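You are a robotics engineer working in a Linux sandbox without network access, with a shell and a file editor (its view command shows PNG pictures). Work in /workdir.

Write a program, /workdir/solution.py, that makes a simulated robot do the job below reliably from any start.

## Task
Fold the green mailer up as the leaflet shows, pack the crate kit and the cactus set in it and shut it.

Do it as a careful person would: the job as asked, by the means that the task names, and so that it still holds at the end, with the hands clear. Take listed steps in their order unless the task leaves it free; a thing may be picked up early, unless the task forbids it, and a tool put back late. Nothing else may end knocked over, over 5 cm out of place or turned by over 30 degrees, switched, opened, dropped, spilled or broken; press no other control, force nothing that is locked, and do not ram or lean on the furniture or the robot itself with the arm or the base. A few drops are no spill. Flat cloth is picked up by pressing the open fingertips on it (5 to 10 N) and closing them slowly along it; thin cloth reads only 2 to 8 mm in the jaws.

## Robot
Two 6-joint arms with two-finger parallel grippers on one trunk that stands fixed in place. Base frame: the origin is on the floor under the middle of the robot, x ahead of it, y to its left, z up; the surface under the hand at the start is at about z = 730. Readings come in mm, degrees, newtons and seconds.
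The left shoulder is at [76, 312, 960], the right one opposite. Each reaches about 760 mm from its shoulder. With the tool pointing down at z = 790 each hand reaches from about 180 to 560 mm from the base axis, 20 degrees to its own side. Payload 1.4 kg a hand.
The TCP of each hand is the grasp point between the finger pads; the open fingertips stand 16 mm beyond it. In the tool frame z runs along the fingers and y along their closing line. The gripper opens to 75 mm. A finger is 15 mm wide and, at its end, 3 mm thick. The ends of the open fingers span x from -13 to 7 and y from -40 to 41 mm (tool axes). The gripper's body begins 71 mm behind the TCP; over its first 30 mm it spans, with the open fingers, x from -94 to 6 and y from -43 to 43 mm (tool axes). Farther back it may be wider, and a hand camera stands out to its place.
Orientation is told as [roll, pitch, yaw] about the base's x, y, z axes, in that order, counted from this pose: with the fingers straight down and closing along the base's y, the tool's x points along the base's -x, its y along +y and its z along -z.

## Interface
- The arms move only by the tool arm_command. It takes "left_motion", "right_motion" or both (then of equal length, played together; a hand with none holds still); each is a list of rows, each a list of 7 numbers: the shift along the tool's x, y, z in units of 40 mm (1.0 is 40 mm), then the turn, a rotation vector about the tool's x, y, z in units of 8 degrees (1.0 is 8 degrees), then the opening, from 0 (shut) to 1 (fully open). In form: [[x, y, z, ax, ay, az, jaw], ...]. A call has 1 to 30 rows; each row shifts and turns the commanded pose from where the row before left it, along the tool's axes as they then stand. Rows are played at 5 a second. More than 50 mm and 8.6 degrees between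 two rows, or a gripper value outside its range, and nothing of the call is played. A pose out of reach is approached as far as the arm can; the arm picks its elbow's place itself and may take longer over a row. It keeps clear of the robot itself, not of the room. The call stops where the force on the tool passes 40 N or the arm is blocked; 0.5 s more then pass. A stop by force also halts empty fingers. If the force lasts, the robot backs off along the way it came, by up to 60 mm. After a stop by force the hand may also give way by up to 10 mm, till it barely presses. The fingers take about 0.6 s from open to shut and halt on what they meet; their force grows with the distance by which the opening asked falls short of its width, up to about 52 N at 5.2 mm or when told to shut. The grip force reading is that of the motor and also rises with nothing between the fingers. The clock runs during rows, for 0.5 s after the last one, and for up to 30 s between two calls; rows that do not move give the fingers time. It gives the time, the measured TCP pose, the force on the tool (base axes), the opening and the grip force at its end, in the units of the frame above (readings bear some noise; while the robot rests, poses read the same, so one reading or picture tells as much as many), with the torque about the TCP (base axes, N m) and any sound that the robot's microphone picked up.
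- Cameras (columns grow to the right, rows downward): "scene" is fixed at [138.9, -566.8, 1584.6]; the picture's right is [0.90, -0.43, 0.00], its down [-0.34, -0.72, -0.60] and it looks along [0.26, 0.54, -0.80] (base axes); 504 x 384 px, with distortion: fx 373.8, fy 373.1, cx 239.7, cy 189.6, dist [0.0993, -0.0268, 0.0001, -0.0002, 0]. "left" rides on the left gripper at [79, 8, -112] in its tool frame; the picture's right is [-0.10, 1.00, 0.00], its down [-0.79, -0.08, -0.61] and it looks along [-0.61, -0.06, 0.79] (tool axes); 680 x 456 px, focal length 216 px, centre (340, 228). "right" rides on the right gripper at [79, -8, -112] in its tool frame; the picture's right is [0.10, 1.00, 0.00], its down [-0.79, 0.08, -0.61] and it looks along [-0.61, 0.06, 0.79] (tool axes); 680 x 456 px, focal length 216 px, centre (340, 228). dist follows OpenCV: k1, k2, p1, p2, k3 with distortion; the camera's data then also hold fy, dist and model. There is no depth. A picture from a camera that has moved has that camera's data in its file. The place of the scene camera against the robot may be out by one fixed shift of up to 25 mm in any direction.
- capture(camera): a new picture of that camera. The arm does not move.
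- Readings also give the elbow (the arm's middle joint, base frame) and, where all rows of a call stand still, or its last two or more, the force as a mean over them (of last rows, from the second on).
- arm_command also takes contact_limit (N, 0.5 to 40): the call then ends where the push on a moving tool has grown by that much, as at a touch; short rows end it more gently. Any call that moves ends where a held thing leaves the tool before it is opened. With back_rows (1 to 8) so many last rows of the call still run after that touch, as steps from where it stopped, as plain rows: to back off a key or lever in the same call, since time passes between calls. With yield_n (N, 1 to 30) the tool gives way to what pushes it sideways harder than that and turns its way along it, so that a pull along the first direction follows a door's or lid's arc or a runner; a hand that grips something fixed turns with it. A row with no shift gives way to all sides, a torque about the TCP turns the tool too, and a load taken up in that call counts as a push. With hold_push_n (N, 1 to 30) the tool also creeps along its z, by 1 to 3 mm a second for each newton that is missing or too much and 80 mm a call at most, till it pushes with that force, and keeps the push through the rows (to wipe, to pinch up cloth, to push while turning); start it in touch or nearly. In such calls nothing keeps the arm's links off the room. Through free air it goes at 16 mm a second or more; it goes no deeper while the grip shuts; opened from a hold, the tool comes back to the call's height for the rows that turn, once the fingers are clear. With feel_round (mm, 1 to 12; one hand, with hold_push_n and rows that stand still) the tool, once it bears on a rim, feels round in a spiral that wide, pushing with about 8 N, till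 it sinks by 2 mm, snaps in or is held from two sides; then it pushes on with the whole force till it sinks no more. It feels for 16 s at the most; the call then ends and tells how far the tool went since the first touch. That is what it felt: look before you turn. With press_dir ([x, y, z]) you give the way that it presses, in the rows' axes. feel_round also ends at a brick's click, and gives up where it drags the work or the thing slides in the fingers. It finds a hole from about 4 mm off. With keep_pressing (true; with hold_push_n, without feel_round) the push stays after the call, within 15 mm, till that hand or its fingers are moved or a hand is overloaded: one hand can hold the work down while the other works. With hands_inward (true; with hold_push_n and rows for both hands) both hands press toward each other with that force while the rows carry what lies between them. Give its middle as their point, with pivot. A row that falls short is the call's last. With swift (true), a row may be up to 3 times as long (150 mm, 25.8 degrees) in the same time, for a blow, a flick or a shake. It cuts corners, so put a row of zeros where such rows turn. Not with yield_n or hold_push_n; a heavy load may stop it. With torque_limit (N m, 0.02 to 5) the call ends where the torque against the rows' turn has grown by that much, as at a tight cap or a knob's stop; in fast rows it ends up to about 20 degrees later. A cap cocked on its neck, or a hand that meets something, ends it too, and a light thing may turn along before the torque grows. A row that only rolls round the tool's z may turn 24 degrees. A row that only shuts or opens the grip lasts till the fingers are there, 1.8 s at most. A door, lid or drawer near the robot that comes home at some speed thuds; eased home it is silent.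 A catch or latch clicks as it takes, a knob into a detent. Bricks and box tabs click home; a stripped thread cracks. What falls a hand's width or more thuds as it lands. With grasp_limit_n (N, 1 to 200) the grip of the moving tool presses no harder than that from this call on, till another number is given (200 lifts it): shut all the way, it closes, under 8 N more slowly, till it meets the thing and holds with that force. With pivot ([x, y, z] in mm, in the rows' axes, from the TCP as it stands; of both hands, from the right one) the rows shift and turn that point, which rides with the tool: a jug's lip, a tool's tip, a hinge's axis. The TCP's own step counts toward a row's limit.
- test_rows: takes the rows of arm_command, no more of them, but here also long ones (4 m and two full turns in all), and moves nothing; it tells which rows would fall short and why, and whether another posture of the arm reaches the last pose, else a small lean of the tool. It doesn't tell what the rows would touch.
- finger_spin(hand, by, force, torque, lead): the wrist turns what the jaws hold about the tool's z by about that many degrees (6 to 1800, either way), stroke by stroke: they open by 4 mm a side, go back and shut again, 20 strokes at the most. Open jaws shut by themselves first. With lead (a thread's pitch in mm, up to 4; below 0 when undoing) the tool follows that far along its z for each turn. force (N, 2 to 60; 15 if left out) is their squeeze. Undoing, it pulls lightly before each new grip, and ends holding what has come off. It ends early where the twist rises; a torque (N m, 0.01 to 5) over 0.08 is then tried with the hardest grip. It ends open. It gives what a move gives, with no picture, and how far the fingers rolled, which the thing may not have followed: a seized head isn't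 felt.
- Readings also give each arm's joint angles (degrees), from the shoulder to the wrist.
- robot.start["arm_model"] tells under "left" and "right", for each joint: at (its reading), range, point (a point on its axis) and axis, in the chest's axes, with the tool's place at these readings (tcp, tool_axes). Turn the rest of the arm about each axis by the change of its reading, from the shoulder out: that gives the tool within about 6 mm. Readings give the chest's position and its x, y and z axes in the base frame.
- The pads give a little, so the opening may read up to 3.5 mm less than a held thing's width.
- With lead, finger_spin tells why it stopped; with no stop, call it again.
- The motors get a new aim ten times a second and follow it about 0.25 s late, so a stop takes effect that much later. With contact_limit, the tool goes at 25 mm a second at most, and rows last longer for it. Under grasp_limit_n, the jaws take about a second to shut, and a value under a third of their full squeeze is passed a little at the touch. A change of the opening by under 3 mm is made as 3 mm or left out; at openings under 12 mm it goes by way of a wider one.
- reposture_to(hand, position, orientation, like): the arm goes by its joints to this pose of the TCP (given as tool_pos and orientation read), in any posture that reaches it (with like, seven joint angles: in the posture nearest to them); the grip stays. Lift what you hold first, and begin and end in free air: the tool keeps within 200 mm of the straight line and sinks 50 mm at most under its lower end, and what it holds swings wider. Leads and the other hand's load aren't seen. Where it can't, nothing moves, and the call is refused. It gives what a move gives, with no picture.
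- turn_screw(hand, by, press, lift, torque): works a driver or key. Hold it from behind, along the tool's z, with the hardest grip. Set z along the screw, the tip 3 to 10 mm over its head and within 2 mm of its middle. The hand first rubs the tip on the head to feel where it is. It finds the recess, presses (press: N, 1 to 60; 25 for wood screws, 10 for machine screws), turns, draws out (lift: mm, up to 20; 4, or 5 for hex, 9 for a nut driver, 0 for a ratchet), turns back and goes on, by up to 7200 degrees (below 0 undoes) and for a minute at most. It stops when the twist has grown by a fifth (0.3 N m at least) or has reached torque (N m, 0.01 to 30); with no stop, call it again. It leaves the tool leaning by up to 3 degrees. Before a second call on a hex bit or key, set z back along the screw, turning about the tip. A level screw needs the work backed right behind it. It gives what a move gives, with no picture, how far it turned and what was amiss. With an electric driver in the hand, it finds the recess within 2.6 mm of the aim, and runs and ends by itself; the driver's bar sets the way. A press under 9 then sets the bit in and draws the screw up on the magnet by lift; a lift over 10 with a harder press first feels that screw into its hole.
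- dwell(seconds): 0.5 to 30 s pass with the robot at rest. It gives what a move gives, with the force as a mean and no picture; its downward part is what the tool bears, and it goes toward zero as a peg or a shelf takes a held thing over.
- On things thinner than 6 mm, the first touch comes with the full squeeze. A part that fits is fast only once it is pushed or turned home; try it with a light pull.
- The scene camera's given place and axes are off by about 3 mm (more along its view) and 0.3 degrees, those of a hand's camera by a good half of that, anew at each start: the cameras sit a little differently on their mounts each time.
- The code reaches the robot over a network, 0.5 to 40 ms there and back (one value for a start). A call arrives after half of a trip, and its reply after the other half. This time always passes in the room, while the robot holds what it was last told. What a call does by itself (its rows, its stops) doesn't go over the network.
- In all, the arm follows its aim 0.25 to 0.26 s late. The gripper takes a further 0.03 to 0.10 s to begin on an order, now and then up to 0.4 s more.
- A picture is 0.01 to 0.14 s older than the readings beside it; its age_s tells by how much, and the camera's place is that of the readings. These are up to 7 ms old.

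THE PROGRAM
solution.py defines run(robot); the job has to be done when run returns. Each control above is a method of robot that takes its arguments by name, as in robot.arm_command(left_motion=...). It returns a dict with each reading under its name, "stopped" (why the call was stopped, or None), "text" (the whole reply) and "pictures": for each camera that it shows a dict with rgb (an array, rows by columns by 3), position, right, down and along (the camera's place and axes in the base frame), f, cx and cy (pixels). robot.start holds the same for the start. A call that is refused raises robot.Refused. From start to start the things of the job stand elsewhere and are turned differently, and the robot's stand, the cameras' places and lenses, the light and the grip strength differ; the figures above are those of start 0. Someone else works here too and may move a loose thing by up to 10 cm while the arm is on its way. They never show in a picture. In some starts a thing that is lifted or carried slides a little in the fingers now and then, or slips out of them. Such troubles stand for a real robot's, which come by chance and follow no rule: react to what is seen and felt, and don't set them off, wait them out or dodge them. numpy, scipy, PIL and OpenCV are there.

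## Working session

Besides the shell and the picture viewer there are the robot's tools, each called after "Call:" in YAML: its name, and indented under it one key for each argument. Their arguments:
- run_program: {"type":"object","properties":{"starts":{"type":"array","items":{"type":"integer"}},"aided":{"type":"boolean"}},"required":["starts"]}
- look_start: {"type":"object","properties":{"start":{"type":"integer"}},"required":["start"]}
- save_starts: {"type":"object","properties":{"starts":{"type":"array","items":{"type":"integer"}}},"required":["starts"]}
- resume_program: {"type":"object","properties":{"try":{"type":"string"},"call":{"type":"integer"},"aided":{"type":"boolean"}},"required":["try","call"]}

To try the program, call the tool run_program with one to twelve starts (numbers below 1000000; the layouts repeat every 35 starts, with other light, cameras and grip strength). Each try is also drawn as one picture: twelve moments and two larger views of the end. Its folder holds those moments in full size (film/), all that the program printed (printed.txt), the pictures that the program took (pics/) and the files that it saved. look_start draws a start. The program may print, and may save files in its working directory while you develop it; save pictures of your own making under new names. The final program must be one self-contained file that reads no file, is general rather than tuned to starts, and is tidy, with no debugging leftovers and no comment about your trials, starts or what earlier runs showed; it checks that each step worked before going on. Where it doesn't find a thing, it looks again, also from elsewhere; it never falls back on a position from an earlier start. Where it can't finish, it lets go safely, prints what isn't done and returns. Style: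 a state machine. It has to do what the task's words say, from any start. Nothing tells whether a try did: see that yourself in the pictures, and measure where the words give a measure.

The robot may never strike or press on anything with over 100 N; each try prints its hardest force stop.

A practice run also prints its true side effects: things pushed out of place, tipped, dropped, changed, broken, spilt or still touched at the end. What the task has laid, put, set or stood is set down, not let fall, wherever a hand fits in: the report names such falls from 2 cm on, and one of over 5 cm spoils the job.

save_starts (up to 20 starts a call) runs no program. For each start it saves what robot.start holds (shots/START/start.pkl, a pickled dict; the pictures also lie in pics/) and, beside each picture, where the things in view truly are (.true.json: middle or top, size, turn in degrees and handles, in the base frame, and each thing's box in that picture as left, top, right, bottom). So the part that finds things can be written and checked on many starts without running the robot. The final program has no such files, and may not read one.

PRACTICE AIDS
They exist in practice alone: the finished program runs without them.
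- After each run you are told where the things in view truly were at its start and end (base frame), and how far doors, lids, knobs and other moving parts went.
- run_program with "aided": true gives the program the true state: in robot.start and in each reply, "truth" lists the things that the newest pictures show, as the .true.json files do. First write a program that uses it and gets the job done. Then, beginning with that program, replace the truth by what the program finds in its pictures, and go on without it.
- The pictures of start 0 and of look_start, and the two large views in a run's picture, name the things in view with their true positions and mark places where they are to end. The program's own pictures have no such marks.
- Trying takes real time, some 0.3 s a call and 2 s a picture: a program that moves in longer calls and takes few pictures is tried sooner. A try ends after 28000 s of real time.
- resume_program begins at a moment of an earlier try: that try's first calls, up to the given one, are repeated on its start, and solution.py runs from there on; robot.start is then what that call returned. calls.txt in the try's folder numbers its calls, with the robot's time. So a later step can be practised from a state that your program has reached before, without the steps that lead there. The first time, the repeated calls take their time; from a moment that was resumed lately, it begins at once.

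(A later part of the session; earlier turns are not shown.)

```bash
cd /workdir && cat src/e_hand.py src/f_job.py src/g_1*.py
```

```text
# ---------------------------------------------------------------- a hand at work on the mailer
OPEN = 75.0
NO_PUSH = (0, 0, 0)


def lean(pitch=0.0, roll=0.0, spin=0.0):
    """Tool axes in a hand's own box axes: the body leans to the front by pitch and outward by roll;
    spin takes the camera from the front to the outside."""
    return turn(EY, roll) @ turn(EX, pitch) @ turn(EZ, spin) @ tool_frame(-EZ, -EY)


def heel(R):
    """How far a fingertip's lowest corner lies under its middle."""
    return 6.0 * abs(R[2, 0]) + 3.0 * abs(R[2, 1])


def bear(R, force):
    """A push on the table that leans a little the way the fingers point, which the wrist bears more stiffly."""
    return force * vec(0.4 * R[0, 2], 0.4 * R[1, 2], -1)


class Hand:
    """Moves one arm in the mailer's axes, with u counted toward the arm's own side."""

    def __init__(self, rig, side, box):
        self.rig, self.side, self.box = rig, side, box
        self.arm = rig.arm[side]
        self.flip = vec(SIGN[side], 1, 1)
        self.R, self.gap = lean(), OPEN
        self.rest = vec(270, self.arm.sign * 380, 900)

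    def to(self, spot=None, R=None, gap=None, push=None, finger=0, shut=False, **how):
        """A waypoint for the fingertips' middle, or for the outer (1) or inner (-1) finger's pad."""
        self.R = self.R if R is None else R
        self.gap = self.gap if gap is None else gap
        way = Way(jaw=0.0 if shut else None if gap is None else min(1.0, gap / OPEN), **how)
        if spot is not None:
            way.tip = self.box.at(*(self.flip * (spot + self.R[:, 1] * finger * self.gap / 2)))
            way.R = self.box.R @ (self.flip[:, None] * self.R * vec(1, self.flip[0], 1))
        if push is not None:
            way.push = np.r_[self.box.toward(*(self.flip * push)), -self.flip[0] * finger * self.gap / 2]
        return way

    def on(self, name, u, v, off=0.0, angles=()):
        """A point `off` mm outside a panel's outer face, and the way into that face; u, v as on the flat blank."""
        R, p = Mailer((0, 0, 0), {**self.box.angle, **dict(angles)}).frames()[name]
        return self.flip * (R @ (self.flip * (u, v, -off)) + p - TABLE_Z * EZ), self.flip * R[:, 2]

    def go(self, *ways, **options):
        self.rig.go(self.side, *ways, **options)

    def where(self, finger=0):
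        tip, R = self.arm.pose()
        return self.flip * self.box.local(tip - R[:, 1] * self.flip[0] * finger * self.arm.gap / 2)

    def axes(self):
        """The tool's true axes, in the hand's own box axes."""
        return self.flip[:, None] * (self.box.R.T @ self.arm.pose()[1]) * vec(1, self.flip[0], 1)

    def trace(self, ways, step=2):
        """Follows waypoints under load, leaning harder where the tool stays behind."""
        arm = self.arm
        for k in range(0, len(ways), step):
            self.go(*ways[k:k + step])
            most = np.degrees(vec(3.0, 3.0, 3.0, 1.2, 1.0, 0.4) / GAIN)
            arm.trim = np.clip(arm.trim + 0.6 * (arm.q_aim - arm.q), -most, most)

    def follow(self, ways, within=5.0, tries=3):
        """Goes from waypoint to waypoint under load, each till it is reached; tells how far off the last one it is."""
        for way in ways:
            for _ in range(tries):
                self.trace([way])
                off = np.linalg.norm(self.arm.pose()[0] - way.tip)
                if off < within:
                    break
        return off

    def ease(self):
        """Stops pushing."""
        self.arm.trim = np.zeros(6)
        self.go(self.to(push=NO_PUSH, rows=2))

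    def rise(self, height):
        """Stops pushing and goes straight up to this height, if it is lower."""
        self.arm.trim = np.zeros(6)
        tip = self.arm.aim()[0]
        top = vec(*tip[:2], max(tip[2], TABLE_Z + height))
        return [Way(push=NO_PUSH, rows=2 if self.arm.push.any() else 1), Way(top, speed=15)]

    def back(self, distance):
        """A waypoint straight back along the fingers from where the hand is aimed."""
        tip, R = self.arm.aim()
        return Way(tip - distance * R[:, 2], speed=15)

    def travel(self, spot, R, gap, height, finger=0):
        """Waypoints up to a height, across, and to a place in free air."""
        over = self.to(vec(spot[0], spot[1], max(height, spot[2])), R, gap, finger=finger)
        over.joints = np.linalg.norm(over.tip - self.arm.aim()[0]) > 150
        return self.rise(height) + [over, self.to(spot, finger=finger, speed=15)]

    def press(self, u, v, R, gap, force, height=40):
        """Presses the card on the table."""
        w = CARD + heel(R)
        self.go(*self.travel(vec(u, v, w + 12), R, gap, height), self.to(vec(u, v, w), speed=5),
                self.to(push=bear(R, force), rows=3))

    def parked(self):
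        return np.linalg.norm(self.arm.aim()[0] - self.rest) < 30

    def park(self, height=120):
        if not self.parked():
            self.go(*self.rise(height), Way(self.rest, DOWN, joints=True), free=True, grasp_limit_n=200)
            self.rig.anchor(self.side)

    def peel(self, crease, way, length, R, top, press):
        """Raises a flat flap: one finger stands by its crease, the other pinches its edge, and the hand rolls."""
        way, inset = vec(*way, 0), 9.0
        axis, span = np.cross(way, EZ), length + inset
        foot = 1 if R[:, 1] @ way > 0 else -1
        pivot = vec(*crease, CARD + heel(R)) - inset * way
        level = turn(axis, -1 - np.degrees(CARD / span)) @ R
        push = bear(R, press) - 2 * way
        self.go(*self.travel(pivot + 6 * EZ, level, span + 6, 40, foot), free=True)
        self.rig.settle(self.side)
        self.go(self.to(pivot, finger=foot, speed=4), self.to(push=bear(R, press), finger=0.6 * foot, rows=3))
        self.go(self.to(pivot, gap=span, finger=foot, shut=True), self.to(push=push, finger=0.6 * foot, rows=6),
                grasp_limit_n=0.5 * press)
        rep("pinch %.1f" % self.rig.reply[self.side + "_grasp_force"], self, finger=foot)
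        ways = []
        for angle in (1.5, 3, 4.5, 6, 9, *np.linspace(14, top, 5)):
            chord = vec(inset + length * cos(angle), length * sin(angle))
            rolled = turn(axis, np.degrees(np.arctan2(*chord[::-1]))) @ level
            ways.append(self.to(pivot + EZ * 2 * sin(angle), rolled, np.hypot(*chord), push, foot, shut=True, speed=10))
        self.go(*ways)
        rep("rolled", self, finger=foot)
        if self.arm.gap > span - 16:
            self.rig.wait(4)
        self.go(self.to(push=bear(R, press), finger=foot, gap=min(OPEN, span + 8)), self.to(rows=3), self.to(push=NO_PUSH, rows=3),
                self.to(pivot + 45 * EZ, turn(axis, 0.5 * top) @ R, finger=foot, speed=15))
        self.go(self.to(), grasp_limit_n=200)


# ---------------------------------------------------------------- the job
# Calibration views: shift from the blank's middle (ahead, to the own side, up), then roll, pitch and spin.
VIEWS = [(0, 110, 110, 0, -20, -60), (-20, 40, 60, 15, -20, -20), (0, -30, 70, -20, -25, 20),
         (20, 20, 110, 0, -5, 60), (70, 60, 60, 25, -25, 50), (-50, 130, 50, -25, 0, 0), (40, 120, 130, 20, -35, -40)]
MIDDLE = (0, 60, 0)
WEIGHT, GYRATION = vec(0, 50, 0), 120.0  # where the flat blank's weight lies, and how widely it is spread
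PUSHES = [(182, -51, 0, 1), (-182, 51, 0, -1), (75, 218, -1, 0), (-132, -72, 1, 0)]  # edges that turn it left, and the way to push
# Views in search of a pack: the hand's place (ahead, to its own side), pitch and opening, and the middle of what it searches.
SEARCHES = [(450, 230, -18, 1, (530, 170)), (560, 190, -35, 1, (640, 120)), (330, 230, -5, 0, (410, 170)), (520, 300, -25, 0, (600, 220))]
DEEP, SIDELONG = (28, 22), (42, 50)  # grips on the front wall: the fingertips' height, and the hand's lean
# A state of the job: what it does, the creases that it moves, the test that it worked, and how often it may be tried.
State = namedtuple("State", "name action ranges worked tries", defaults=(None, None, 4))


class Job:
    def __init__(self, robot):
        self.rig = Rig(robot)
        self.mishaps = (Trouble, robot.Refused)
        self.box = Mailer((420, 0, 0))
        self.packs, self.views = packs(), []
        self.edge = None  # the table surely reaches this near
        self.flat_place = self.home = None  # where both hands reach all of the flat blank, and of the standing mailer
        self.locked, self.packed = set(), []
        self.heard = 0  # clicks before the side now worked on was raised
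        self.holder = None  # the hand that last held the mailer steady
        self.set_down = None  # while something is held aloft: the hand, and the waypoints that put it down
        self.left, self.right = (Hand(self.rig, side, self.box) for side in HANDS)

    def pair(self, side):
        """The hand on that side, and the other one."""
        return (self.left, self.right) if side == "left" else (self.right, self.left)

    def find(self):
        homes = {hand.side: [Way(hand.rest, DOWN, jaw=0, joints=True)] for hand in (self.left, self.right)}
        self.rig.move(**homes, free=True)
        self.rig.scene_mend = None
        view = self.rig.look("scene")
        self.box.search([view], 250, 180)
        share, first = self.box.fit([view]), Mailer(self.box.place)
        if share < LIKELY:
            self.look_around()
        self.calibrate()
        after = Mailer(first.place)
        still = after.fit([View("scene", self.rig.picture("scene"), self.rig.arm)])
        note("stayed", first.place, after.place, share, still)
        if share > LIKELY and (still < 0.7 * share or np.abs((after.place - first.place) * (1, 1, 3)).max() > 10):
            raise Trouble("the blank moved while it was measured")
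        self.edge = self.box.place[0] - 120
        self.flat_place = vec(np.clip(self.edge + 65, 365, 405), 0, -90)
        self.home = vec(np.clip(self.edge + 45, 402, 415), 0, -90)

    def look_around(self):
        """Searches the whole table for the mailer with the hands' cameras."""
        for hand in (self.left, self.right):
            hand.go(*hand.rise(170), Way(vec(400, 170 * hand.arm.sign, 930), from_rpy(0, -10, 0), joints=True), free=True)
            view, seen = self.rig.look(hand.side), Mailer((420, 0, 0), self.box.angle)
            hand.park()
            seen.search([view], 250, 180)
            if seen.fit([view]) > LIKELY:
                self.box.place = seen.place
                return
        raise Trouble("the mailer is not in sight")

    def calibrate(self):
        shots, touches = [], []
        for arm in self.rig.arm.values():
            arm.cal = CAL_MEAN.copy()
        for hand in (self.left, self.right):
            arm, s = hand.arm, hand.arm.sign
            for dx, dy, dz, roll, pitch, spin in VIEWS:
                tip = np.maximum(self.box.at(0, 0, dz), (350, -999, 0)) + vec(dx, s * dy, 0)
                R = arm.reaching(tip, pitch, turn(EX, s * roll) @ turn(EZ, s * spin))
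                if R is None:
                    continue
                hand.go(Way(tip, R, joints=True), free=True)
                view, seen = self.rig.look(hand.side), Mailer(self.box.place)
                seen.search([view], 60, 12)
                matches = lock_on(view, seen)
                if matches:
                    shots.append((view, matches))
            self.box.place = calibrate(self.rig.arm, shots, touches, self.box.place)
            if sum(view.arm is arm for view, _ in shots) < 4:
                raise Trouble("the %s camera's views of the blank do not agree" % hand.side)
            for ahead, aside, spin in ((0, 40, -25), (-10, 110, 30)):
                spot = self.card_near(np.maximum(self.box.at(0, 0, 0), (350, -999, 0)) + vec(ahead, s * aside, 0))
                R = arm.reaching(spot + 30 * EZ, 0, turn(EZ, s * spin))
                if R is None:
                    continue
                hand.go(Way(spot + 30 * EZ, R, joints=True), Way(spot - 10 * EZ, speed=8))
                touches.append((hand.side, arm.q.copy(), arm.way.copy(), TABLE_Z + CARD + heel(R) - 0.25 * arm.force[2]))
                hand.go(Way(spot + 30 * EZ))
            hand.park(60)
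        self.box.place = calibrate(self.rig.arm, shots, touches, self.box.place)
        view = self.rig.look("scene")
        R, p = view.R, view.p
        seen = Mailer(self.box.place)
        seen.search([view], 60, 6)
        seen.fit([view])
        view.p = p + self.box.at(0, 0, 0) - seen.at(0, 0, 0)
        if lock_on(view, self.box, shift=15, tilt=1.5):
            self.rig.scene_mend = view.R @ R.T, view.p - p

    def card_near(self, point):
        """The nearest place that is well inside the flat blank."""
        u, v, _ = self.box.local(point)
        spots = [self.box.at(np.clip(u, -180, 180), np.clip(v, -25, 25), 0),
                 self.box.at(np.clip(u, -55, 55), np.clip(v, -80, 220), 0)]
        return min(spots, key=lambda p: np.linalg.norm(p - point))

    def observe(self, cameras, ranges=(), shift=10.0):
        """Takes pictures and finds the mailer's place and the creases named in `ranges`."""
        self.views = views = [self.rig.look(name) for name in cameras]
        note("before", views=views, job=self, quiet=True)
        share = self.box.locate(views, dict(ranges), shift, SURE if len(views) > 1 else LIKELY + 0.05)
        note("seen", "".join(c[0] for c in cameras), share, job=self, ranges=ranges)
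        return share

    def stroke(self, paths, costs, gap, press):
        """Slides the fingertips along the path on the table that suits best; gives the hand and the path's number."""
        choices = []
        for number, (path, cost) in enumerate(zip(paths, costs)):
            x, y, _ = np.transpose(path)
            cost += max(0.0, self.edge + 15 - x.min()) + 0.05 * max(0.0, np.abs(y).max() - 200) + 0.02 * abs(x[0] - 330)
            for hand in (self.left, self.right):
                for yaw in range(-90, 91, 45):
                    for pitch in (-30, -20, -10, 0, 10):
                        R = from_rpy(0, pitch, yaw)
                        room = min(15, *(hand.arm.reach(p, R) for p in (path[0] + 40 * EZ, path[0], path[-1] + 40 * EZ)))
                        ease = room - 50 * (room < 4) - 0.1 * abs(pitch) - 0.03 * abs(yaw) + 0.01 * hand.arm.sign * y[0]
                        choices.append((ease - cost, len(choices), hand, R, number))
        _, _, hand, R, number = max(choices)
        path = [p + EZ * heel(R) for p in paths[number]]
        self.pair(hand.side)[1].park()
        push = np.r_[unit(path[-1] - path[0])[:2] * 0.35 * press, -press]
        hand.go(*hand.rise(40), Way(path[0] + 40 * EZ, R, jaw=gap / OPEN, joints=True), Way(path[0], speed=10),
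                Way(push=(0, 0, -press), rows=3), *[Way(p, push=push, speed=8) for p in path[1:]], Way(rows=1))
        note("stroke", hand.side, number, to_rpy(R), path[0], path[-1], hand.arm.pose()[0])
        here = np.r_[hand.arm.pose()[0][:2], path[-1][2]]
        hand.go(Way(here, push=(0, 0, -0.7 * press), rows=2), Way(push=NO_PUSH, rows=2), Way(here + 30 * EZ, speed=15))
        return hand, number

    def drag(self, shift):
        """Drags the blank under two fingertips, which slip a little."""
        shift = np.r_[shift, 0] * min(1.1, 90 / np.linalg.norm(shift))
        first = self.box.at(0, 10, CARD) - shift / 4
        hand, _ = self.stroke([[first, first + shift]], [0.0], 70, 12)
        self.box.place = self.box.place + shift * 0.75
        return hand

    def swing(self, spin, middle, doubts):
        """Turns the blank by pushing one of its edges, best one that takes its middle toward the place wanted."""
        box, paths, ends, s = self.box, [], [], np.sign(spin)
        for u, v, *way in PUSHES:
            spot, way = vec(s * u, v, 0), vec(s * way[0], way[1], 0)
            centre = box.at(*(WEIGHT + GYRATION ** 2 / np.cross(spot - WEIGHT, way)[2] * np.cross(EZ, way)))
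            paths.append([centre + turn(EZ, t) @ (box.at(*spot) - centre) for t in np.linspace(-3 * s, spin + 2.5 * s, 5)])
            ends.append(Mailer(np.r_[(centre + turn(EZ, spin) @ (box.at(0, 0, 0) - centre))[:2], box.place[2] + spin]))
        hand, number = self.stroke(paths, doubts + [0.15 * np.linalg.norm(end.at(*MIDDLE) - middle) for end in ends], 0, 4)
        box.place = ends[number].place
        return hand, number

    def overlook(self, hand):
        """Finds the flat blank from above."""
        x, y, _ = self.box.at(*MIDDLE)
        tip = vec(np.clip(x - 70, 340, 420), np.clip(y, -60, 60) + 60 * hand.arm.sign, TABLE_Z + 110)
        hand.go(Way(tip, hand.arm.reaching(tip, -10), joints=True), free=True)
        self.views = [self.rig.look(hand.side)]
        self.box.search(self.views, 48, 16)
        share = self.box.fit(self.views)
        note("moved", share, views=self.views, job=self)
        if share < SURE:
            raise Trouble("the blank is not where it was slid to")

    def bring(self, goal, slack=1):
        """Slides the flat blank to a place, turning it about its middle."""
        middle, doubts = Mailer(goal).at(*MIDDLE), np.zeros(len(PUSHES))
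        for _ in range(30):
            spin = wrap(goal[2] - self.box.place[2])
            shift = (middle - self.box.at(*MIDDLE))[:2]
            if np.linalg.norm(shift) > (40 if abs(spin) > 3 * slack else 12 * slack):
                self.overlook(self.drag(shift))
            elif abs(spin) > 3 * slack:
                hand, number = self.swing(np.clip(spin, -24, 24), middle, doubts)
                self.overlook(hand)
                doubts[number] += 8 * (abs(wrap(goal[2] - spin - self.box.place[2])) < 0.3 * min(abs(spin), 24))
            else:
                return
        raise Trouble("the blank does not slide into place")

    def fold_front(self):
        if self.box.angle["front"] < 20:
            self.bring(self.flat_place, 2)
        if self.box.angle["front"] < 11:
            self.peel_front()
        self.flip_front()

    def peel_front(self):
        actor, R = self.right, lean(0, 25, 90)
        self.left.park()
        actor.go(*actor.travel(vec(60, -80, 50), R, OPEN, 60), free=True)
        self.observe(["right"])
        actor.peel((58, -HALF_V), (0, -1), FRONT_V - HALF_V, R, 48, 23)
        self.box.angle["front"] = 14
        self.observe(["right"], {"front": (0, 40)})
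        if self.box.angle["front"] < 9:
            raise Trouble("the front wall does not lift")

    def flip_front(self):
        actor, holder, box = self.right, self.left, self.box
        R = lean(8, 28, 90)
        holder.press(60, 24, lean(3), OPEN, 24, 75)

        def contact(angle):
            out, over = vec(0, -cos(angle), sin(angle)), vec(0, sin(angle), cos(angle))
            hinge = vec(60, -HALF_V, CARD / 2)
            if angle < 80:
                spot = hinge + 57.5 * out - 15 * EZ + vec(0, 2, 0)
                spot[2] = max(spot[2], heel(R) + 0.5)
            else:
                spot = hinge + 43 * out - 1.5 * over - EZ * heel(R) * cos(angle)
            return spot, 3.6 * over - out * np.interp(angle, (30, 60), (5, 0))

        first = box.angle["front"]
        spot, push = contact(first)
        actor.go(*actor.travel(spot + vec(0, -7, 0), R, OPEN, 45 + 0.5 * first, -1), actor.to(spot, finger=-1, speed=4),
                 actor.to(push=vec(0, 5, 0), finger=-1, rows=2))
        rep("at edge", actor, holder, finger=-1)
        angles = [t for t in (25, 35, 45, 55, 65, 80, 95, 110, 125, 136, 146) if t > first]
        actor.go(*[actor.to(spot, R, push=push, finger=-1, speed=8) for spot, push in map(contact, angles)])
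        aim = angles[-1]
        for _ in range(5):  # as far as the ears let it go without bending back
            _, v, w = actor.where(-1)
            aim += np.clip(2 * (138.5 - np.degrees(np.arctan2(w - CARD / 2, -v - HALF_V))), -4, min(8, 166 - aim))
            actor.go(actor.to(contact(aim)[0], finger=-1, rows=3))
        note("aim", aim)
        self.rig.wait(13)
        rep("held", actor, holder, finger=-1)
        box.angle["front"] = 85
        actor.go(*[actor.to(contact(t)[0], push=NO_PUSH, finger=-1, speed=12) for t in (140, 120, 100, 80)],
                 actor.to(vec(60, -75, 60), finger=-1))
        holder.park()
        actor.park()
```

```bash
cd /workdir && cat src/g_2*.py src/g_3*.py src/g_4*.py
```

```text
    @staticmethod
    def check_grip(hand, name, least=0.8, most=6.0):
        if not least < hand.arm.gap < most:
            raise Trouble("the fingers missed the " + name)

    def wall_grip(self, hand, u, tip=0.0, shift=(0, 0, 0), grip=DEEP, **how):
        """A waypoint for fingers on both faces of the front wall, which leans out by `tip` more than at rest."""
        slant, (height, roll) = 90 - self.box.angle["front"] + tip, grip
        return hand.to(vec(u, -HALF_V - height * sin(slant), CARD / 2 + height * cos(slant)) + shift,
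                       turn(EX, slant) @ lean(0, roll, 90), **how)

    def take_wall(self, hand, u, grip=DEEP):
        """Comes down the front wall's slant and grips it."""
        slant = 90 - self.box.angle["front"]
        over = vec(u + 15, -HALF_V - 72 * sin(slant), CARD / 2 + 72 * cos(slant))
        hand.go(*hand.travel(over, turn(EX, slant) @ lean(0, grip[1], 90), 40, 80), self.wall_grip(hand, u, grip=grip, speed=10), free=True)
        self.rig.settle(hand.side, within=1.5)
        hand.go(hand.to(gap=0, rows=4), grasp_limit_n=200)
        rep("took", hand)
        self.check_grip(hand, "front wall")

    def hold_wall(self, hand, u, grip=DEEP):
        """Grips the front wall, stands it upright and presses the mailer on the table."""
        self.take_wall(hand, u, grip)
        self.holder, self.box.angle["front"] = hand, 86
        hand.go(self.wall_grip(hand, u, grip=grip, push=(0, 0, -6), speed=5, rows=3))

    def fold_back(self):
        self.raise_back()
        self.set_back()

    def raise_back(self):
        actor, holder, box = self.right, self.left, self.box

        def fork(rise, angle, u=62, shift=(0, 0, 0), **how):
            out, share = vec(0, cos(angle), sin(angle)), angle / 90
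            hinge = vec(u, -HALF_V, CARD / 2) + 2 * HALF_V * vec(0, cos(rise), sin(rise))
            return actor.to(hinge + 115 * out + shift, tool_frame(-vec(1, -0.2 + 0.22 * share, 0.12 + 0.22 * share), -out), **how)

        up, R, first = vec(0, -15, 70), lean(30), box.angle["back"] + box.angle["lid"] / 2
        place = np.maximum(self.flat_place, (380, 0, -90))
        actor.park()
        if first < 28:
            self.take_wall(holder, 25)
            self.set_down = holder, [self.wall_grip(holder, 25, speed=10)]
            lift, box.place = self.wall_grip(holder, 25, 0, (0, 0, 15), speed=8), place
            holder.go(lift, self.wall_grip(holder, 25, 29, up, speed=10))
            actor.go(*actor.rise(110), fork(0, first, 175, up + vec(0, -20, 14), gap=OPEN, joints=True), fork(0, first, shift=up, speed=15))
            actor.go(actor.to(gap=0, rows=4), grasp_limit_n=200)
            self.check_grip(actor, "lid", most=14)
            self.rig.move(left=[self.wall_grip(holder, 25, 17, rows=8)], right=[fork(16, 16 + first, rows=8)])
            self.set_down = actor, [fork(0, 22, speed=10)]
            rep("handed", actor, holder)
            holder.go(holder.to(gap=36, rows=3), self.wall_grip(holder, 40, 17, (0, -10, 45), speed=12),
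                      self.wall_grip(holder, 40, 8, (0, -8, 85), speed=12), holder.to(vec(20, 0, 105), R, speed=15),
                      holder.to(vec(20, 8, 50), gap=OPEN, speed=12))
            rep("released", actor, holder)
            holder.go(holder.to(vec(20, -3, 24), speed=12))
            self.rig.move(left=[holder.to(vec(20, -3, CARD + heel(R)), rows=6), holder.to(push=bear(R, 18), rows=3)],
                          right=[fork(0, 31, push=(0, -0.8, 1.4), rows=6), actor.to(rows=3)])
            self.set_down = None
        else:
            self.recentre(place)
            holder.press(20, -3, R, OPEN, 18, 85)
            actor.go(*actor.rise(110), fork(0, first, 175, (0, 0, 14), gap=OPEN, joints=True), fork(0, first, speed=15))
        actor.go(*[fork(0, t, shift=5 * vec(0, -sin(t), cos(t)), gap=20, push=1.8 * vec(0, -sin(t), cos(t)), speed=10)
                   for t in (45, 60, 75, 88) if t > min(first, 80)])
        actor.go(actor.to(gap=0, rows=4))
        rep("up", actor, holder)
        self.check_grip(actor, "lid", most=14)
        far = np.linalg.norm(actor.where()[1:] - (HALF_V, CARD / 2))
        box.angle["back"] = 75
        self.rig.move(left=[holder.to(push=NO_PUSH, rows=3), holder.to(vec(30, -25, 85), speed=12), holder.to(vec(90, -40, 200), speed=25)],
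                      right=[actor.to(push=NO_PUSH, rows=3)])
        actor.go(actor.to(actor.where() + vec(0, -5, 25), push=NO_PUSH, speed=10))
        out = -actor.axes()[:, 0]
        spot = (actor.where() + (140 - far) * unit(out * (0, 1, 1))) * (0, 1, 1) + 15 * EX
        self.take_lid(holder, spot, np.degrees(np.arctan2(out[2], out[1])))
        actor.go(actor.to(gap=45, push=NO_PUSH, rows=3), actor.back(90))
        actor.park()

    def take_lid(self, hand, spot, angle):
        """Grips the standing lid from above, over the tuck flap."""
        R = turn(EX, angle - 90) @ lean(0, 34, 90)
        hand.go(*hand.travel(spot - 90 * R[:, 2], R, OPEN, 200), hand.to(spot, speed=15), free=True)
        hand.go(hand.to(gap=0, rows=4))
        rep("lid", hand)
        self.check_grip(hand, "lid")

    def set_back(self, top=144):
        """Tips the gripped lid over the base, which bears on the table, until the back crease has set."""
        hand, box = self.left, self.box

        def tipped(rise, wall, load, **how):
            lid = wall + 7 * load
            spot = vec(15, -HALF_V, CARD / 2) + sum(r * vec(0, cos(t), sin(t)) for r, t in ((97, rise), (58, wall), (82, lid)))
            return hand.to(spot, turn(EX, lid - 90) @ lean(0, 34, 90), push=(0, 0, -2.5 * load), **how)

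        box.place = self.home.copy()
        self.set_down = hand, [tipped(1, 86, 0, speed=10)]
        hand.go(tipped(45, 98, 0, speed=10), tipped(60, 120, 0, speed=10))
        for rise, wall in ((40, 124), (20, 128), (0, 132), (0, top)):
            hand.go(tipped(rise, wall, 1, speed=8))
        self.rig.wait(15)
        rep("held", hand)
        box.angle["back"] = 85
        hand.go(tipped(0, 120, 0.6, speed=10), tipped(1, 100, 0.3, speed=10), tipped(1, 86, 0, speed=10))
        self.set_down = None
        hand.go(hand.to(gap=50, rows=3), hand.back(85))
        hand.park()

    def let_go(self, hand):
        hand.go(hand.to(push=NO_PUSH, rows=2), hand.to(gap=44, rows=3), hand.back(55))
        self.box.angle["front"] = min(self.box.angle["front"], 89.5 if self.locked else 80)
        hand.park(100)

    def lid_grip(self, hand, wall, lift=0.0, tip=0.0, **how):
        """A waypoint for fingers on both faces of the standing lid, with the back wall at this angle."""
        spot = hand.on("lid", 25, LID_V + 84, -CARD / 2, {"back": wall})[0]
        return hand.to(spot + lift * EZ, turn(EX, wall + tip + self.box.angle["lid"] - 90) @ lean(0, 42, 90), **how)

    def hold_lid(self, hand, wall=86):
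        """Takes the standing lid from above and stands the back wall nearly upright on the table."""
        R = turn(EX, 6) @ lean(0, 42, 90)
        spot = hand.on("lid", 25, LID_V + 84, -CARD / 2)[0] + 8 * EY
        hand.go(*hand.travel(spot - 85 * R[:, 2], R, OPEN, 200), hand.to(spot, speed=15), free=True)
        hand.go(self.lid_grip(hand, wall, speed=8), hand.to(gap=0, rows=6), hand.to(push=(0, 0, -4), rows=3), grasp_limit_n=200)
        self.holder, self.box.angle["back"] = hand, wall
        rep("lid", hand)
        self.check_grip(hand, "lid")

    def leave_lid(self, hand):
        R = turn(EX, 6) @ lean(0, 42, 90)
        hand.go(hand.to(push=NO_PUSH, rows=2), hand.to(gap=OPEN, rows=3), hand.to(hand.where() - 85 * R[:, 2] + 8 * EY, R, speed=15))
        hand.park()

    def fold_ear(self, side, end):
        actor, holder = self.pair(side)
        name = "%s %s ear" % (side, end)
        if end == "back":
            self.hold_lid(holder)
        else:
            self.hold_wall(holder, 38)
        self.hover(actor, {"back": (65, 95)})
        self.push_ear(actor, name)
        actor.park()
        (self.leave_lid if end == "back" else self.let_go)(holder)

    def push_ear(self, hand, name):
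        """Pushes an ear round its crease with the shut fingers, and holds it until the crease has set."""
        back = "back" in name
        top = 157 if back else 144

        def contact(angle, load=0.0, shift=(0, 0, 0), **how):
            spot, inward = hand.on(name, EAR_U + 34, 60 if back else -67, 5, {name: angle})
            R = turn(EZ, np.interp(angle, (0, 90, 150), (10, -25, -46))) @ lean(0, 52) if back else lean(0, 44, 90)
            spot[2] = 16 if back else 19
            return hand.to(spot + shift, R, 0, load * inward, **how)

        first = self.box.angle[name] - 25
        away = vec(55, 5, 30) if back else vec(20, -5, 55)
        hand.go(*hand.rise(70), contact(first, shift=away, speed=20), contact(first, speed=12))
        for t in (*np.arange(first + 35, top - 10, 25), top):
            if hand.follow([contact(t, 1.5, speed=8)], 6, 2) > 12:
                break
        else:
            self.rig.wait(12)
        rep("%.0f" % t, hand)
        self.box.angle[name] = 0.6 * t
        hand.ease()
        hand.go(*[contact(a, speed=10) for a in np.linspace(t - 25, min(t - 30, 70), 3)],
                contact(min(t - 30, 70), shift=(40, 0, 35), speed=15))

    def hover(self, hand, ranges):
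        """Looks at the mailer from over the hand's own side of it."""
        hand.go(*hand.travel(vec(175, -10, 90), lean(10, 28), 0, 90), free=True)
        return self.observe([hand.side], ranges, 10)

    @staticmethod
    def under_side(hand, angle, reach=108, shift=(0, 0, 0), **how):
        """A waypoint for the shut fingers under the side panel at this angle, so far from its crease."""
        outer = hand.side + " outer"
        spot = hand.on(outer, HALF_U + reach, -3, 5, {outer: angle})[0]
        return hand.to(spot + shift, lean(28, np.interp(angle, (30, 90), (50, 40))), 0, **how)

    def raise_side(self, side):
        """Lifts the mailer by its lid to get the fingers under the side panel, and bends that up."""
        actor, holder = self.pair(side)
        under, self.heard = partial(self.under_side, actor), self.rig.clicks
        self.hold_lid(holder, 85)
        self.hover(actor, {"back": (60, 95)})
        actor.go(under(0, 150, (0, 0, 50), speed=20), free=True)
        self.set_down = holder, [self.lid_grip(holder, 85, speed=8)]
        holder.go(self.lid_grip(holder, 86, 54, 3, push=NO_PUSH, speed=8))
        self.rig.settle(holder.side, within=2)
        actor.go(under(0, 145, (0, 0, 20), speed=12), under(0, 108, (0, 0, 18), speed=10), under(0, 108, (0, 0, 46), speed=8))
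        self.rig.move(**{side: [under(30, rows=8)], holder.side: [self.lid_grip(holder, 84, 8, rows=8)]})
        self.rig.settle(holder.side, within=2)
        self.set_down = None
        holder.go(self.lid_grip(holder, 84, push=(0, 0, -4), rows=4))
        actor.go(*[under(t, speed=12) for t in (45, 60, 78)], actor.to(rows=10))
        rep("raised", actor, holder)
        actor.go(*[under(t, speed=15) for t in (60, 45, 30)], under(28, 160, speed=15))
        self.box.angle[side + " outer"] = 40
        actor.park()
        holder.go(self.lid_grip(holder, 89, speed=4), holder.to(rows=5))
        self.leave_lid(holder)

    def roll_side(self, side):
        """Rolls the raised side panel over the ears and pinches it till its tab is in the slot."""
        actor, holder = self.pair(side)
        outer, top, inner = (side + part for part in (" outer", " top", " inner"))
        under, first = partial(self.under_side, actor), dict(self.box.angle)

        def over(angle, **how):
            roll = np.interp(angle, (0, 60, 90, 120, 150), (40, 27, 25, 19, 10))
            spot, inward = actor.on(inner, INNER_U + 42, -3, np.interp(angle, (60, 130), (4, 0)),
                                    {outer: 90, top: min(angle, 90), inner: max(0, angle - 90)})
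            gap = max(0.0, (np.interp(angle, (0, 45, 90, 130), (80, 94, 93, 87)) - spot[0]) / cos(roll))
            return actor.to(spot, lean(33, roll), gap, inward * np.interp(angle, (90, 140), (1.5, 0)), finger=-1, **how)

        if first["back"] < 77:
            self.hold_lid(holder, 89)
            self.leave_lid(holder)
        self.hold_wall(holder, 38, SIDELONG)
        if first[top] + first[inner] < 45:
            low = max(first[outer] - 15, 10)
            actor.go(*actor.rise(110), under(low, 160, (25, 0, 20), joints=True), under(low, 150, speed=15), under(low, speed=10),
                     *[under(t, speed=12) for t in (30, 45, 60, 75, 88) if t > min(first[outer], 80)])
            self.box.angle.update({outer: 80, top: first[top] + 5, inner: first[inner] + 5})
            angles = (15, 40, 65, 90, 110, 130, 146)
        else:
            actor.go(*actor.rise(110), actor.to(vec(190, -3, 70), lean(28, 45), OPEN, finger=1, joints=True),
                     *[actor.to(vec(u, -3, w), finger=1, speed=12) for u, w in ((165, 40), (135, 26), (92, 40))])
            self.box.angle[outer] = 80
            angles = (90, 110, 130, 146)
        rep("up", actor, holder)
        self.observe([side], {outer: (0, 95), "back": (65, 95)}, 6)
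        if self.box.angle[outer] < 60:
            raise Trouble("the %s wall did not rise" % side)
        actor.go(*[over(t, speed=8) for t in angles])
        self.box.angle.update({outer: 60, top: 45, inner: 40})
        rep("over", actor, holder, finger=-1)
        if not self.lock_tab(actor):
            raise Trouble("the %s tab is not in its slot" % side)
        self.box.angle.update({name: 89.5 for name in (outer, side + " front ear", side + " back ear")})
        self.box.angle.update({top: 84, inner: 96, "front": 88, "back": 88})
        self.locked.add(side)
        actor.park()
        self.let_go(holder)

    def lock_tab(self, hand):
        """Pinches the doubled wall, its tab riding over the base, rocks the hand to hook the tab into its slot, and
        presses the wall's top; tells whether the tab has clicked home."""
        def pinch(w, roll, gap, **how):
            return hand.to(vec(75, -3, w), lean(33, roll), gap, finger=-1, shut=True, **how)

        hand.go(hand.to(vec(53, -3, 18), lean(33, -7), 37, NO_PUSH, finger=-1, speed=4))
        hand.go(pinch(20, -7, 15, rows=8), pinch(20, 0, 10, rows=4), grasp_limit_n=25)
        rep("shut", hand, finger=-1)
        hooked = hand.arm.gap < 13
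        if hooked:
            hand.go(hand.to(push=(0, 0, -14), rows=3), pinch(18, -16, 20, rows=8), pinch(18, 0, 10, rows=6))
            rep("rocked", hand, finger=-1)
        hand.go(hand.to(push=NO_PUSH, rows=2), hand.to(gap=30, rows=3), hand.to(vec(80, -25, 85), lean(33, 10), 36, speed=12), free=True)
        rep("left", hand)
        R = lean(10, 4, 90)
        for u in (78, 73, 83) * hooked:
            if self.rig.clicks > self.heard:
                break
            hand.go(hand.to(vec(u, -4, 85), R, 0, speed=15), hand.to(vec(u, -2, 70), speed=8), free=True)
            self.rig.settle(hand.side)
            hand.go(hand.to(vec(u, -2, 61), speed=4), hand.to(push=bear(R, 22), rows=6), hand.to(rows=2))
            rep("pressed", hand)
            hand.go(hand.to(push=NO_PUSH, rows=4), hand.to(vec(u, -4, 85), speed=10))
        return self.rig.clicks > self.heard
```

```bash
cd /workdir && cat src/g_5*.py src/g_6*.py src/g_7*.py
```

```text
    def spot(self, pack, hand, centre, span, level=TABLE_Z):
        """Tells whether the hand's camera shows the pack near a place."""
        view = self.rig.look(hand.side)
        found = pack.find(view, centre, span, level)
        note("pack", pack.name[:4], np.round(pack.scores[:2], 2).tolist(), pack.place, self.rig.robot.truth.get(pack.name, {}).get("centre"), self.rig.robot.truth.get(pack.name, {}).get("yaw"), views=[view], job=None)
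        return found

    def seek(self, pack):
        """Searches the table from both sides for a pack; gives the hand on its side, or None."""
        for hand in self.pair(pack.side):
            s = hand.arm.sign
            for x, y, pitch, jaw, centre in SEARCHES:
                hand.go(*hand.rise(120), Way(vec(x, y * s, 900), from_rpy(0, pitch, 0), jaw=jaw, joints=True), free=True)
                if self.spot(pack, hand, vec(*centre) * (1, s), 240):
                    pack.side = "left" if pack.place[1] > self.box.place[1] else "right"
                    if pack.side != hand.side:
                        hand.park()
                    return self.pair(pack.side)[0]
            hand.park()
        return None

    def grip_for(self, pack, hand, spot=None):
        """The tool axes with which the hand best takes the pack by two sides, or holds it over a spot; or None."""
        def room(R):
            u, v, w = self.box.local(pack.at(z=7) + CORNERS @ R.T).T
            apart = np.max([np.abs(u) - WING_U - 50, v - HALF_V - 20], 0).min() if self.locked else 99
            reach = min(hand.arm.reach(pack.at(z=z), R) for z in (5, 90))
            return reach > 10, min(apart, 20), reach

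        tool = hand.flip[:, None] * lean(0, PACK_ROLL, 90) * vec(1, hand.flip[0], 1)
        if spot is not None:
            return turn(EZ, -90 + 30 * hand.arm.sign) @ tool
        best = max((turn(EZ, pack.place[2] + yaw) @ tool for yaw in range(0, 360, 180 if pack.half[0] > 30 else 90)), key=room)
        return best if room(best)[0] else None

    def pull_near(self, pack, hand):
        """Has a close look at a far pack and drags it nearer under the fingertips; tells whether it was there."""
        expected, press = pack.at(z=TALL), 7.0
        R = hand.arm.reaching(expected + 20 * EZ, -10)
        if R is None:
            raise Trouble("the %s lies out of reach" % pack.name)
        hand.go(*hand.rise(90), Way(expected - 80 * R[:, 2] + 25 * EZ, R, jaw=1, joints=True), free=True)
        if not self.spot(pack, hand, expected, 110):
            return False
        if np.linalg.norm(pack.at(z=TALL) - expected) > 35:
            return True
        first = pack.at(z=TALL + heel(R))
        last = vec(520, hand.arm.sign * max(abs(first[1]) - 15, 160), first[2])
        way = unit(last - first)
        first = first - 6 * way
        hand.go(Way(first + 20 * EZ, R, jaw=0.3, speed=15), free=True)
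        self.rig.settle(hand.side, within=1.5)
        hand.go(Way(first, speed=6), Way(push=(0, 0, -press), rows=3))
        rep("on top", hand)
        on_top = hand.arm.pose()[0][2] > first[2] - 9
        if on_top:
            hand.go(Way(last, push=(*(0.2 * press * way[:2]), -press), speed=9), Way(rows=2))
        rep("pulled", hand)
        here = np.r_[hand.arm.pose()[0][:2], first[2]]
        hand.go(Way(here, push=NO_PUSH, rows=3), Way(here + 70 * EZ, speed=15), free=True)
        pack.place[:2] = here[:2]
        return on_top

    def take(self, pack, hand):
        """Picks up a pack that has been seen on the table; gives the hand that holds it."""
        seen = True
        for _ in range(8):
            hand = hand if seen else self.seek(pack)
            if hand is None:
                raise Trouble("the %s is not in sight" % pack.name)
            R, expected = self.grip_for(pack, hand), pack.at()
            if R is None:
                seen = self.pull_near(pack, hand)
                continue
            hand.go(*hand.rise(90), Way(pack.at(z=90), R, jaw=1, joints=True), Way(pack.at(z=55), speed=15), free=True)
            seen = self.spot(pack, hand, expected, 75)
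            held = self.grip_for(pack, hand)
            if not seen or held is None or np.linalg.norm(pack.at() - expected) > 25 or held[:, 0] @ R[:, 0] < 0.85:
                continue
            width = 2 * pack.half[int(abs(held[:, 1] @ (pack.at(1) - pack.at())) < 0.7)]
            hand.go(Way(pack.at(z=28), held, speed=8), free=True)
            self.rig.settle(hand.side, within=1.5)
            hand.go(Way(pack.at(z=7), speed=6), Way(jaw=0, rows=7), grasp_limit_n=18)
            rep("gripped", hand)
            if abs(hand.arm.gap - width) < 5:
                self.set_down = hand, [Way(pack.at(z=45), held, joints=True), Way(pack.at(z=7), speed=8)]
                hand.go(Way(pack.at(z=45), speed=10), free=True, carrying=True)
                return hand
            hand.go(Way(jaw=1, rows=3), *hand.rise(90))
            seen = False
        raise Trouble("the %s cannot be picked up" % pack.name)

    def in_way(self, pack):
        return pack.place[0] < 500 and abs(pack.place[1]) < 290

    def set_aside(self, pack):
        """Finds a pack and, if it lies where the mailer is worked on, sets it farther back."""
        hand = self.seek(pack)
        if hand is None:
            raise Trouble("the %s is not in sight" % pack.name)
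        y = pack.place[1]
        others = [other.at() for other in self.packs if other is not pack and other.place is not None]
        spots = [vec(ahead, hand.arm.sign * aside, TABLE_Z) for ahead in (525, 545) for aside in np.linspace(max(abs(y) - 10, 175), 170, 4)]
        spots = [p for p in spots if not self.box.covers(p, 58) and all(np.linalg.norm(p - other) > 110 for other in others)]
        if self.in_way(pack) and spots:
            hand = self.take(pack, hand)
            hand.go(Way(spots[0] + 45 * EZ, self.grip_for(pack, hand, spots[0]), speed=15), free=True, carrying=True)
            self.rig.settle(hand.side, within=1.5)
            hand.go(Way(spots[0] + 6 * EZ, speed=6), Way(rows=2), Way(jaw=1, rows=4), Way(spots[0] + 70 * EZ, speed=12))
            self.set_down, pack.place[:2] = None, spots[0][:2]
        hand.park()

    def clear_way(self):
        for pack in self.packs:
            self.set_aside(pack)

    def keep_clear(self):
        """Sets aside a pack that the last pictures show to have come in the way."""
        for pack, view in [(pack, view) for pack in self.packs for view in self.views if view.arm]:
            if pack.find(view, (400, 200 * view.arm.sign), 110) and self.in_way(pack) and pack.place[0] < 485:
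                note("in the way", pack.name, pack.place)
                pack.side = view.arm.side
                self.set_aside(pack)

    def put_in(self, pack, hand, level):
        """Sets the pack that the hand holds down in the middle of the box."""
        R, width = lean(11, PACK_ROLL, 90), hand.arm.gap
        hand.go(hand.to(vec(235, 0, 55), R, joints=True), hand.to(vec(190, -50, 90), speed=20), hand.to(vec(120, -100, 100), speed=20),
                free=True, carrying=True)
        if self.observe([hand.side], {"lid": (-15, 25)}) < LIKELY:
            raise Trouble("the mailer is not in sight")
        if abs(hand.arm.gap - width) > 5:
            raise Trouble("the %s slipped from the fingers" % pack.name)
        self.set_down = None
        hand.go(hand.to(vec(0, -5, 85), speed=15), free=True, carrying=True)
        self.rig.settle(hand.side, within=1.5)
        rep("over", hand)
        hand.go(hand.to(vec(0, 0, level + 30), speed=8), hand.to(vec(0, 1, level + 15), speed=5), hand.to(rows=2))
        rep("down", hand)
        hand.go(hand.to(gap=width + 6, rows=4), hand.to(vec(12, -2, 70), speed=10))

    def stow(self, pack):
        """Puts a pack in the box, if it lies on the table, and makes sure that it is in there."""
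        hand, level = self.seek(pack), CARD + TALL * len(self.packed)
        if hand:
            hand = self.take(pack, hand)
            self.put_in(pack, hand, level)
        viewer, R = hand or self.pair(pack.side)[0], lean(11, PACK_ROLL, 90)
        viewer.go(*viewer.travel(vec(30, -12, 100), R, OPEN, 70 if hand else 120), free=True)
        found = self.spot(pack, viewer, self.box.at(0, 0, 0), 45, TABLE_Z + level)
        viewer.park()
        if not found and (not hand or self.seek(pack)):
            raise Trouble("the %s is not in the mailer" % pack.name)
        self.packed.append(pack)

    def clamp(self, hand, name, spot, R, thick, press):
        """Comes in along the fingers, shuts them on the card and presses the mailer on the table."""
        hand.go(*hand.travel(spot - 65 * R[:, 2], R, 40, 90), free=True)
        self.rig.settle(hand.side, within=2)
        hand.go(hand.to(spot, speed=10), hand.to(gap=0, rows=6), hand.to(push=(0, 0, -press), rows=3), grasp_limit_n=200)
        rep("clamp", hand)
        self.holder = hand
        self.check_grip(hand, name, *thick)

    def fold_on_lid(self, actor, name, u, v, R, away, top, backing, give):
        """Folds a flap of the standing lid: the front finger pushes it round, as hard as it takes, until the other
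        finger is behind the lid; then the two pinch it till the crease has set. The hand that holds the mailer
        pushes back with the share `backing` of the force."""
        holder, panel = self.pair(actor.side)[1], PANELS[name]
        behind = actor.on("lid", 0, LID_V + 50)[0][1]

        def contact(angle, load=0.0, pull=0.0, shift=(0, 0, 0), **how):
            spot, inward = actor.on(name, u, v, np.interp(angle, (0, 90, 130), (6, 3, 1)), {name: angle})
            outward = actor.on(name, u, v, 0, {name: angle - 90})[1]
            spot = spot - EY * give * np.interp(angle, (10, 35, 65, 105), (0, 1, 0.8, 0.1)) * (load > 0.9)
            gap = max(0.0, behind + np.interp(angle, (40, 100, 135), (0, 7, 0)) - spot[1])
            return actor.to(spot + shift, R, gap, load * inward + pull * outward, finger=-1, **how), spot, inward, outward

        def play(way):
            back = Way(push=vec(*(-backing * way.push[:2]), holder.arm.push[2]), rows=2)
            self.rig.move(**{actor.side: [way], holder.side: [back]})

        first = min(self.box.angle[name], 85)
        actor.go(*actor.rise(90), contact(first - 22, shift=away, joints=True)[0], contact(first - 22, speed=15)[0], free=True)
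        self.rig.settle(actor.side, within=2)
        load, pull = 1.5, 0.0
        for angle in np.linspace(first + 8, min(top, 112), max(2, int((120 - first) / 14))):
            for _ in range(6):
                way, spot, inward, outward = contact(angle, load, pull, speed=6)
                play(way)
                lag = spot - actor.where(-1)
                load = np.clip(load + np.clip(0.25 * lag @ inward, -2, 2), 1, 14)
                pull = np.clip(pull + 0.2 * lag @ outward, -0.5 * load, 0.5 * load)
                if lag @ inward < 4:
                    break
            self.box.angle[name] = angle
            rep("%.0f %.1fN %.1f" % (angle, load, pull), actor, holder, finger=-1)
            if lag @ inward > 10:
                break
        else:
            if top > 112:
                for angle, share in ((128, 0.7), (143, 0.35), (top, 0.2)):
                    play(contact(angle, share * load, 2.0, speed=4)[0])
                    rep("%.0f" % angle, actor, holder, finger=-1)
                self.rig.wait(15)
        self.box.angle[name] = 0.6 * angle
        for share, left in ((0.85, 0.2), (0.72, 0.2), (0.58, 0.05), (0.42, 0)):
            play(contact(share * angle, left * load, speed=6)[0])
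        actor.go(contact(0.42 * angle, shift=away, speed=15)[0])

    def fold_tuck(self):
        actor, holder, box = self.right, self.left, self.box
        self.hover(holder, {"lid": (-15, 25), "tuck": (-15, 110)})
        self.clamp(holder, "lid", holder.on("lid", 56, LID_V + 34, -CARD / 2)[0],
                   turn(EX, box.angle["back"] + box.angle["lid"] - 90) @ lean(0, 66, 90), (0.8, 6), 5)
        self.fold_on_lid(actor, "tuck", -8, TUCK_V + 38, lean(6, 35, 90), vec(120, 0, 30), 100, 0.8, 0)
        actor.park(150)
        holder.go(holder.to(gap=30, push=NO_PUSH, rows=4), holder.back(65))
        holder.park()

    def fold_wing(self, side):
        actor, holder = self.pair(side)
        name = side + " wing"
        self.hover(holder, {"lid": (-15, 25)})
        self.clamp(holder, "side wall", vec(79.5, -20, 47), lean(38), (5, 14), 7)
        self.hover(actor, {name: (-15, 120)})
        actor.go(actor.to(vec(190, 20, 110), lean(0, 66, 90), joints=True))
        self.fold_on_lid(actor, name, WING_U + 31, LID_V + 40, lean(0, 68, 90), vec(70, 0, 15), 156, 0.3, 12)
        actor.park()
        holder.go(holder.to(gap=36, push=NO_PUSH, rows=4), holder.back(65))
        holder.park()

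    def shut_lid(self):
        """Bears on the tuck till the lid leans, bends the tuck between two fingers, puts it in behind the front wall
        and presses the lid home."""
        hand = self.right

        def straddle(lid, tuck, shift=(0, 0, 0), **how):
            angles = {"lid": lid, "tuck": tuck}
            front = hand.on("tuck", 0, TUCK_V + 38, np.interp(lid + tuck, (110, 160), (3, 0.5)), angles)[0]
            back, inward = hand.on("lid", 0, TUCK_V - 36, np.interp(tuck, (95, 120), (7, 0)), angles)
            span = back - front
            pitch = max(np.degrees(np.arctan2(span[2], span[1])), np.interp(lid, (0, 25), (6, 2)))
            gap = span @ inward / (vec(0, cos(pitch), sin(pitch)) @ inward)
            return hand.to(front + shift, turn(EX, pitch) @ lean(0, 32, 90), min(OPEN, gap), finger=-1, **how)

        def pressing(lid, gap, press, **how):
            spot = hand.on("lid", 0, TUCK_V - 34, 2, {"lid": lid})[0]
            return hand.to(spot, turn(EX, 12) @ lean(0, 32, 90), gap, (0, 0, -press), 1, **how)

        self.hover(hand, {"tuck": (30, 125), "lid": (-15, 60)})
        first, tuck = self.box.angle["lid"], self.box.angle["tuck"]
        hand.go(*hand.rise(150), straddle(first, tuck, (110, 0, 25), joints=True), straddle(first, tuck, (0, 0, 14), speed=15), free=True)
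        self.rig.settle(hand.side, within=2)
        hand.go(straddle(first + 2, tuck + 4, speed=5), *[straddle(max(lid, first + 5), t, push=(0, 0, -press), speed=5)
                                                          for lid, t, press in ((10, 82, 2.5), (15, 100, 3.5), (19, 113, 3.5), (26, 120, 4))])
        rep("bent", hand, finger=-1)
        for lid in (36, 46, 55, 64):
            hand.follow([straddle(max(lid, first + 5), 121, push=(0, -0.5, np.interp(lid, (36, 55), (-4, -2.5))), speed=6)], 5, 2)
            rep("%.0f" % lid, hand, finger=-1)
        hand.go(pressing(68, 46, 4, speed=8), pressing(70, 66, 4, rows=2))
        rep("opened", hand, finger=1)
        hand.follow([pressing(lid, 66, 4, speed=4) for lid in (80, 92)], 4, 2)
        rep("home", hand, finger=1)
        self.rig.wait(25)
        self.box.angle.update({"lid": 90, "tuck": 90, "left wing": 90, "right wing": 90})
        hand.go(hand.to(gap=OPEN, push=NO_PUSH, rows=2), *hand.rise(170), hand.to(vec(150, -10, 170)))
        hand.park()

    def recentre(self, goal):
        """Takes the mailer by its front wall and puts it back where it is worked on, if it has strayed."""
        off = self.box.place - goal
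        if abs(off[0] - 2) < 17 and abs(off[1]) < 18 and abs(wrap(off[2])) < 7:
            return
        hand = self.left if off[1] > 0 else self.right
        self.hover(hand, {})
        self.take_wall(hand, 15)
        self.box.place = goal.copy()
        hand.go(self.wall_grip(hand, 15, 0, (0, 0, 1), speed=6), free=True)
        self.rig.settle(hand.side, within=1.5)
        self.let_go(hand)
        self.survey({})

    def survey(self, ranges):
        """With the hands away: finds the mailer and the creases named in `ranges`, from elsewhere if need be."""
        if self.observe(["left", "right", "scene"], ranges) < LIKELY:
            self.look_around()
            if self.observe(["left", "right", "scene"], ranges) < LIKELY:
                raise Trouble("the mailer is not in sight")

    def stand_clear(self):
        """Sets down and lets go of whatever is held, and takes both hands away, the one that holds the mailer last."""
        def attempt(hand, move):
            try:
                move()
            except self.mishaps:
                self.rig.halt(hand.side)

        for side in HANDS:
            self.rig.halt(side)
        if self.set_down:
            carrier, ways = self.set_down
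            attempt(carrier, lambda: carrier.go(*ways))
            self.set_down = None
        for hand in sorted((self.left, self.right), key=lambda hand: hand is self.holder):
            if not hand.parked():
                attempt(hand, lambda: hand.go(Way(jaw=min(1.0, (hand.arm.gap + 32) / OPEN), rows=5)))
                for _ in range(3):
                    attempt(hand, lambda: hand.go(hand.back(28)))
                attempt(hand, lambda: hand.go(*hand.rise(130)))
                attempt(hand, lambda: hand.park(0))

    def states(self):
        def folded(name, least):
            return lambda: self.box.angle[name] > least

        walls, lid = {"back": (60, 95), "front": (60, 92)}, {"lid": (-15, 25)}
        states = [State("find the blank", self.find), State("clear the way", self.clear_way),
                  State("slide the blank into place", lambda: self.bring(self.flat_place), {}),
                  State("fold the front wall", self.fold_front, {"front": (0, 105)}, folded("front", 72), 7),
                  State("fold the back wall", self.fold_back, {"back": (-5, 105), "front": (50, 95), "lid": (-10, 30)}, folded("back", 70))]
        for side, end in (("right", "back"), ("left", "back"), ("left", "front"), ("right", "front")):
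            name = "%s %s ear" % (side, end)
            states.append(State("fold the " + name, partial(self.fold_ear, side, end), {**walls, name: (-70, 115)}, folded(name, 76)))
        for side in ("right", "left"):
            outer = {side + " outer": (0, 95), **walls}
            states.append(State("raise the %s side" % side, partial(self.raise_side, side), outer, folded(side + " outer", 22)))
            states.append(State("roll the %s side" % side, partial(self.roll_side, side),
                                {**outer, side + " top": (0, 95), side + " inner": (0, 100)}, lambda side=side: side in self.locked))
        for pack in self.packs:
            states.append(State("pack the " + pack.name, partial(self.stow, pack), {}, lambda pack=pack: pack in self.packed, 5))
        states.append(State("fold the tuck", self.fold_tuck, {"tuck": (-15, 125), **lid}, folded("tuck", 30)))
        for side in ("right", "left"):
            name = side + " wing"
            states.append(State("fold the " + name, partial(self.fold_wing, side), {name: (-15, 120), **lid}, folded(name, 84)))
        return states + [State("shut the lid", self.shut_lid, {"lid": (0, 94), "tuck": (20, 125)}, folded("lid", 82))]

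    def pass_through(self, state):
        """Acts, looks, and acts again until the state's work is seen to be done; gives what went wrong, or None."""
        trouble, lost = None, False
        for attempt in range(state.tries):
            try:
                if lost:
                    self.survey(state.ranges)
                    if state.worked and state.worked():
                        return None
                if self.box.angle["back"] > 70:
                    self.recentre(self.home)
                if state.ranges is not None and len(self.locked) < 2:
                    self.keep_clear()
                state.action()
                if state.worked is None:
                    return None
                self.survey({k: span for k, span in state.ranges.items() if k.split()[0] not in self.locked or "wing" in k})
                if state.worked():
                    return None
                trouble, lost = "the card does not stay folded", False
            except self.mishaps as mishap:
                trouble, lost = str(mishap), state.ranges is not None
                mishap_note(mishap)
                self.stand_clear()
            save("r%d" % self.rig.robot.n, self, "RETRY " + trouble)
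        return trouble

    def work(self, first=0, last=99):
        states = self.states()
        for number, state in list(enumerate(states))[first:last]:
            save("s%d" % number, self, state.name)
            trouble = self.pass_through(state)
            if trouble:
                print("Not done: %s (%s)." % ("; ".join(s.name for s in states[number:]), trouble))
                log("GAVE UP")
                return
        save("end", self, "END")
        print("The mailer is packed and shut.")
```

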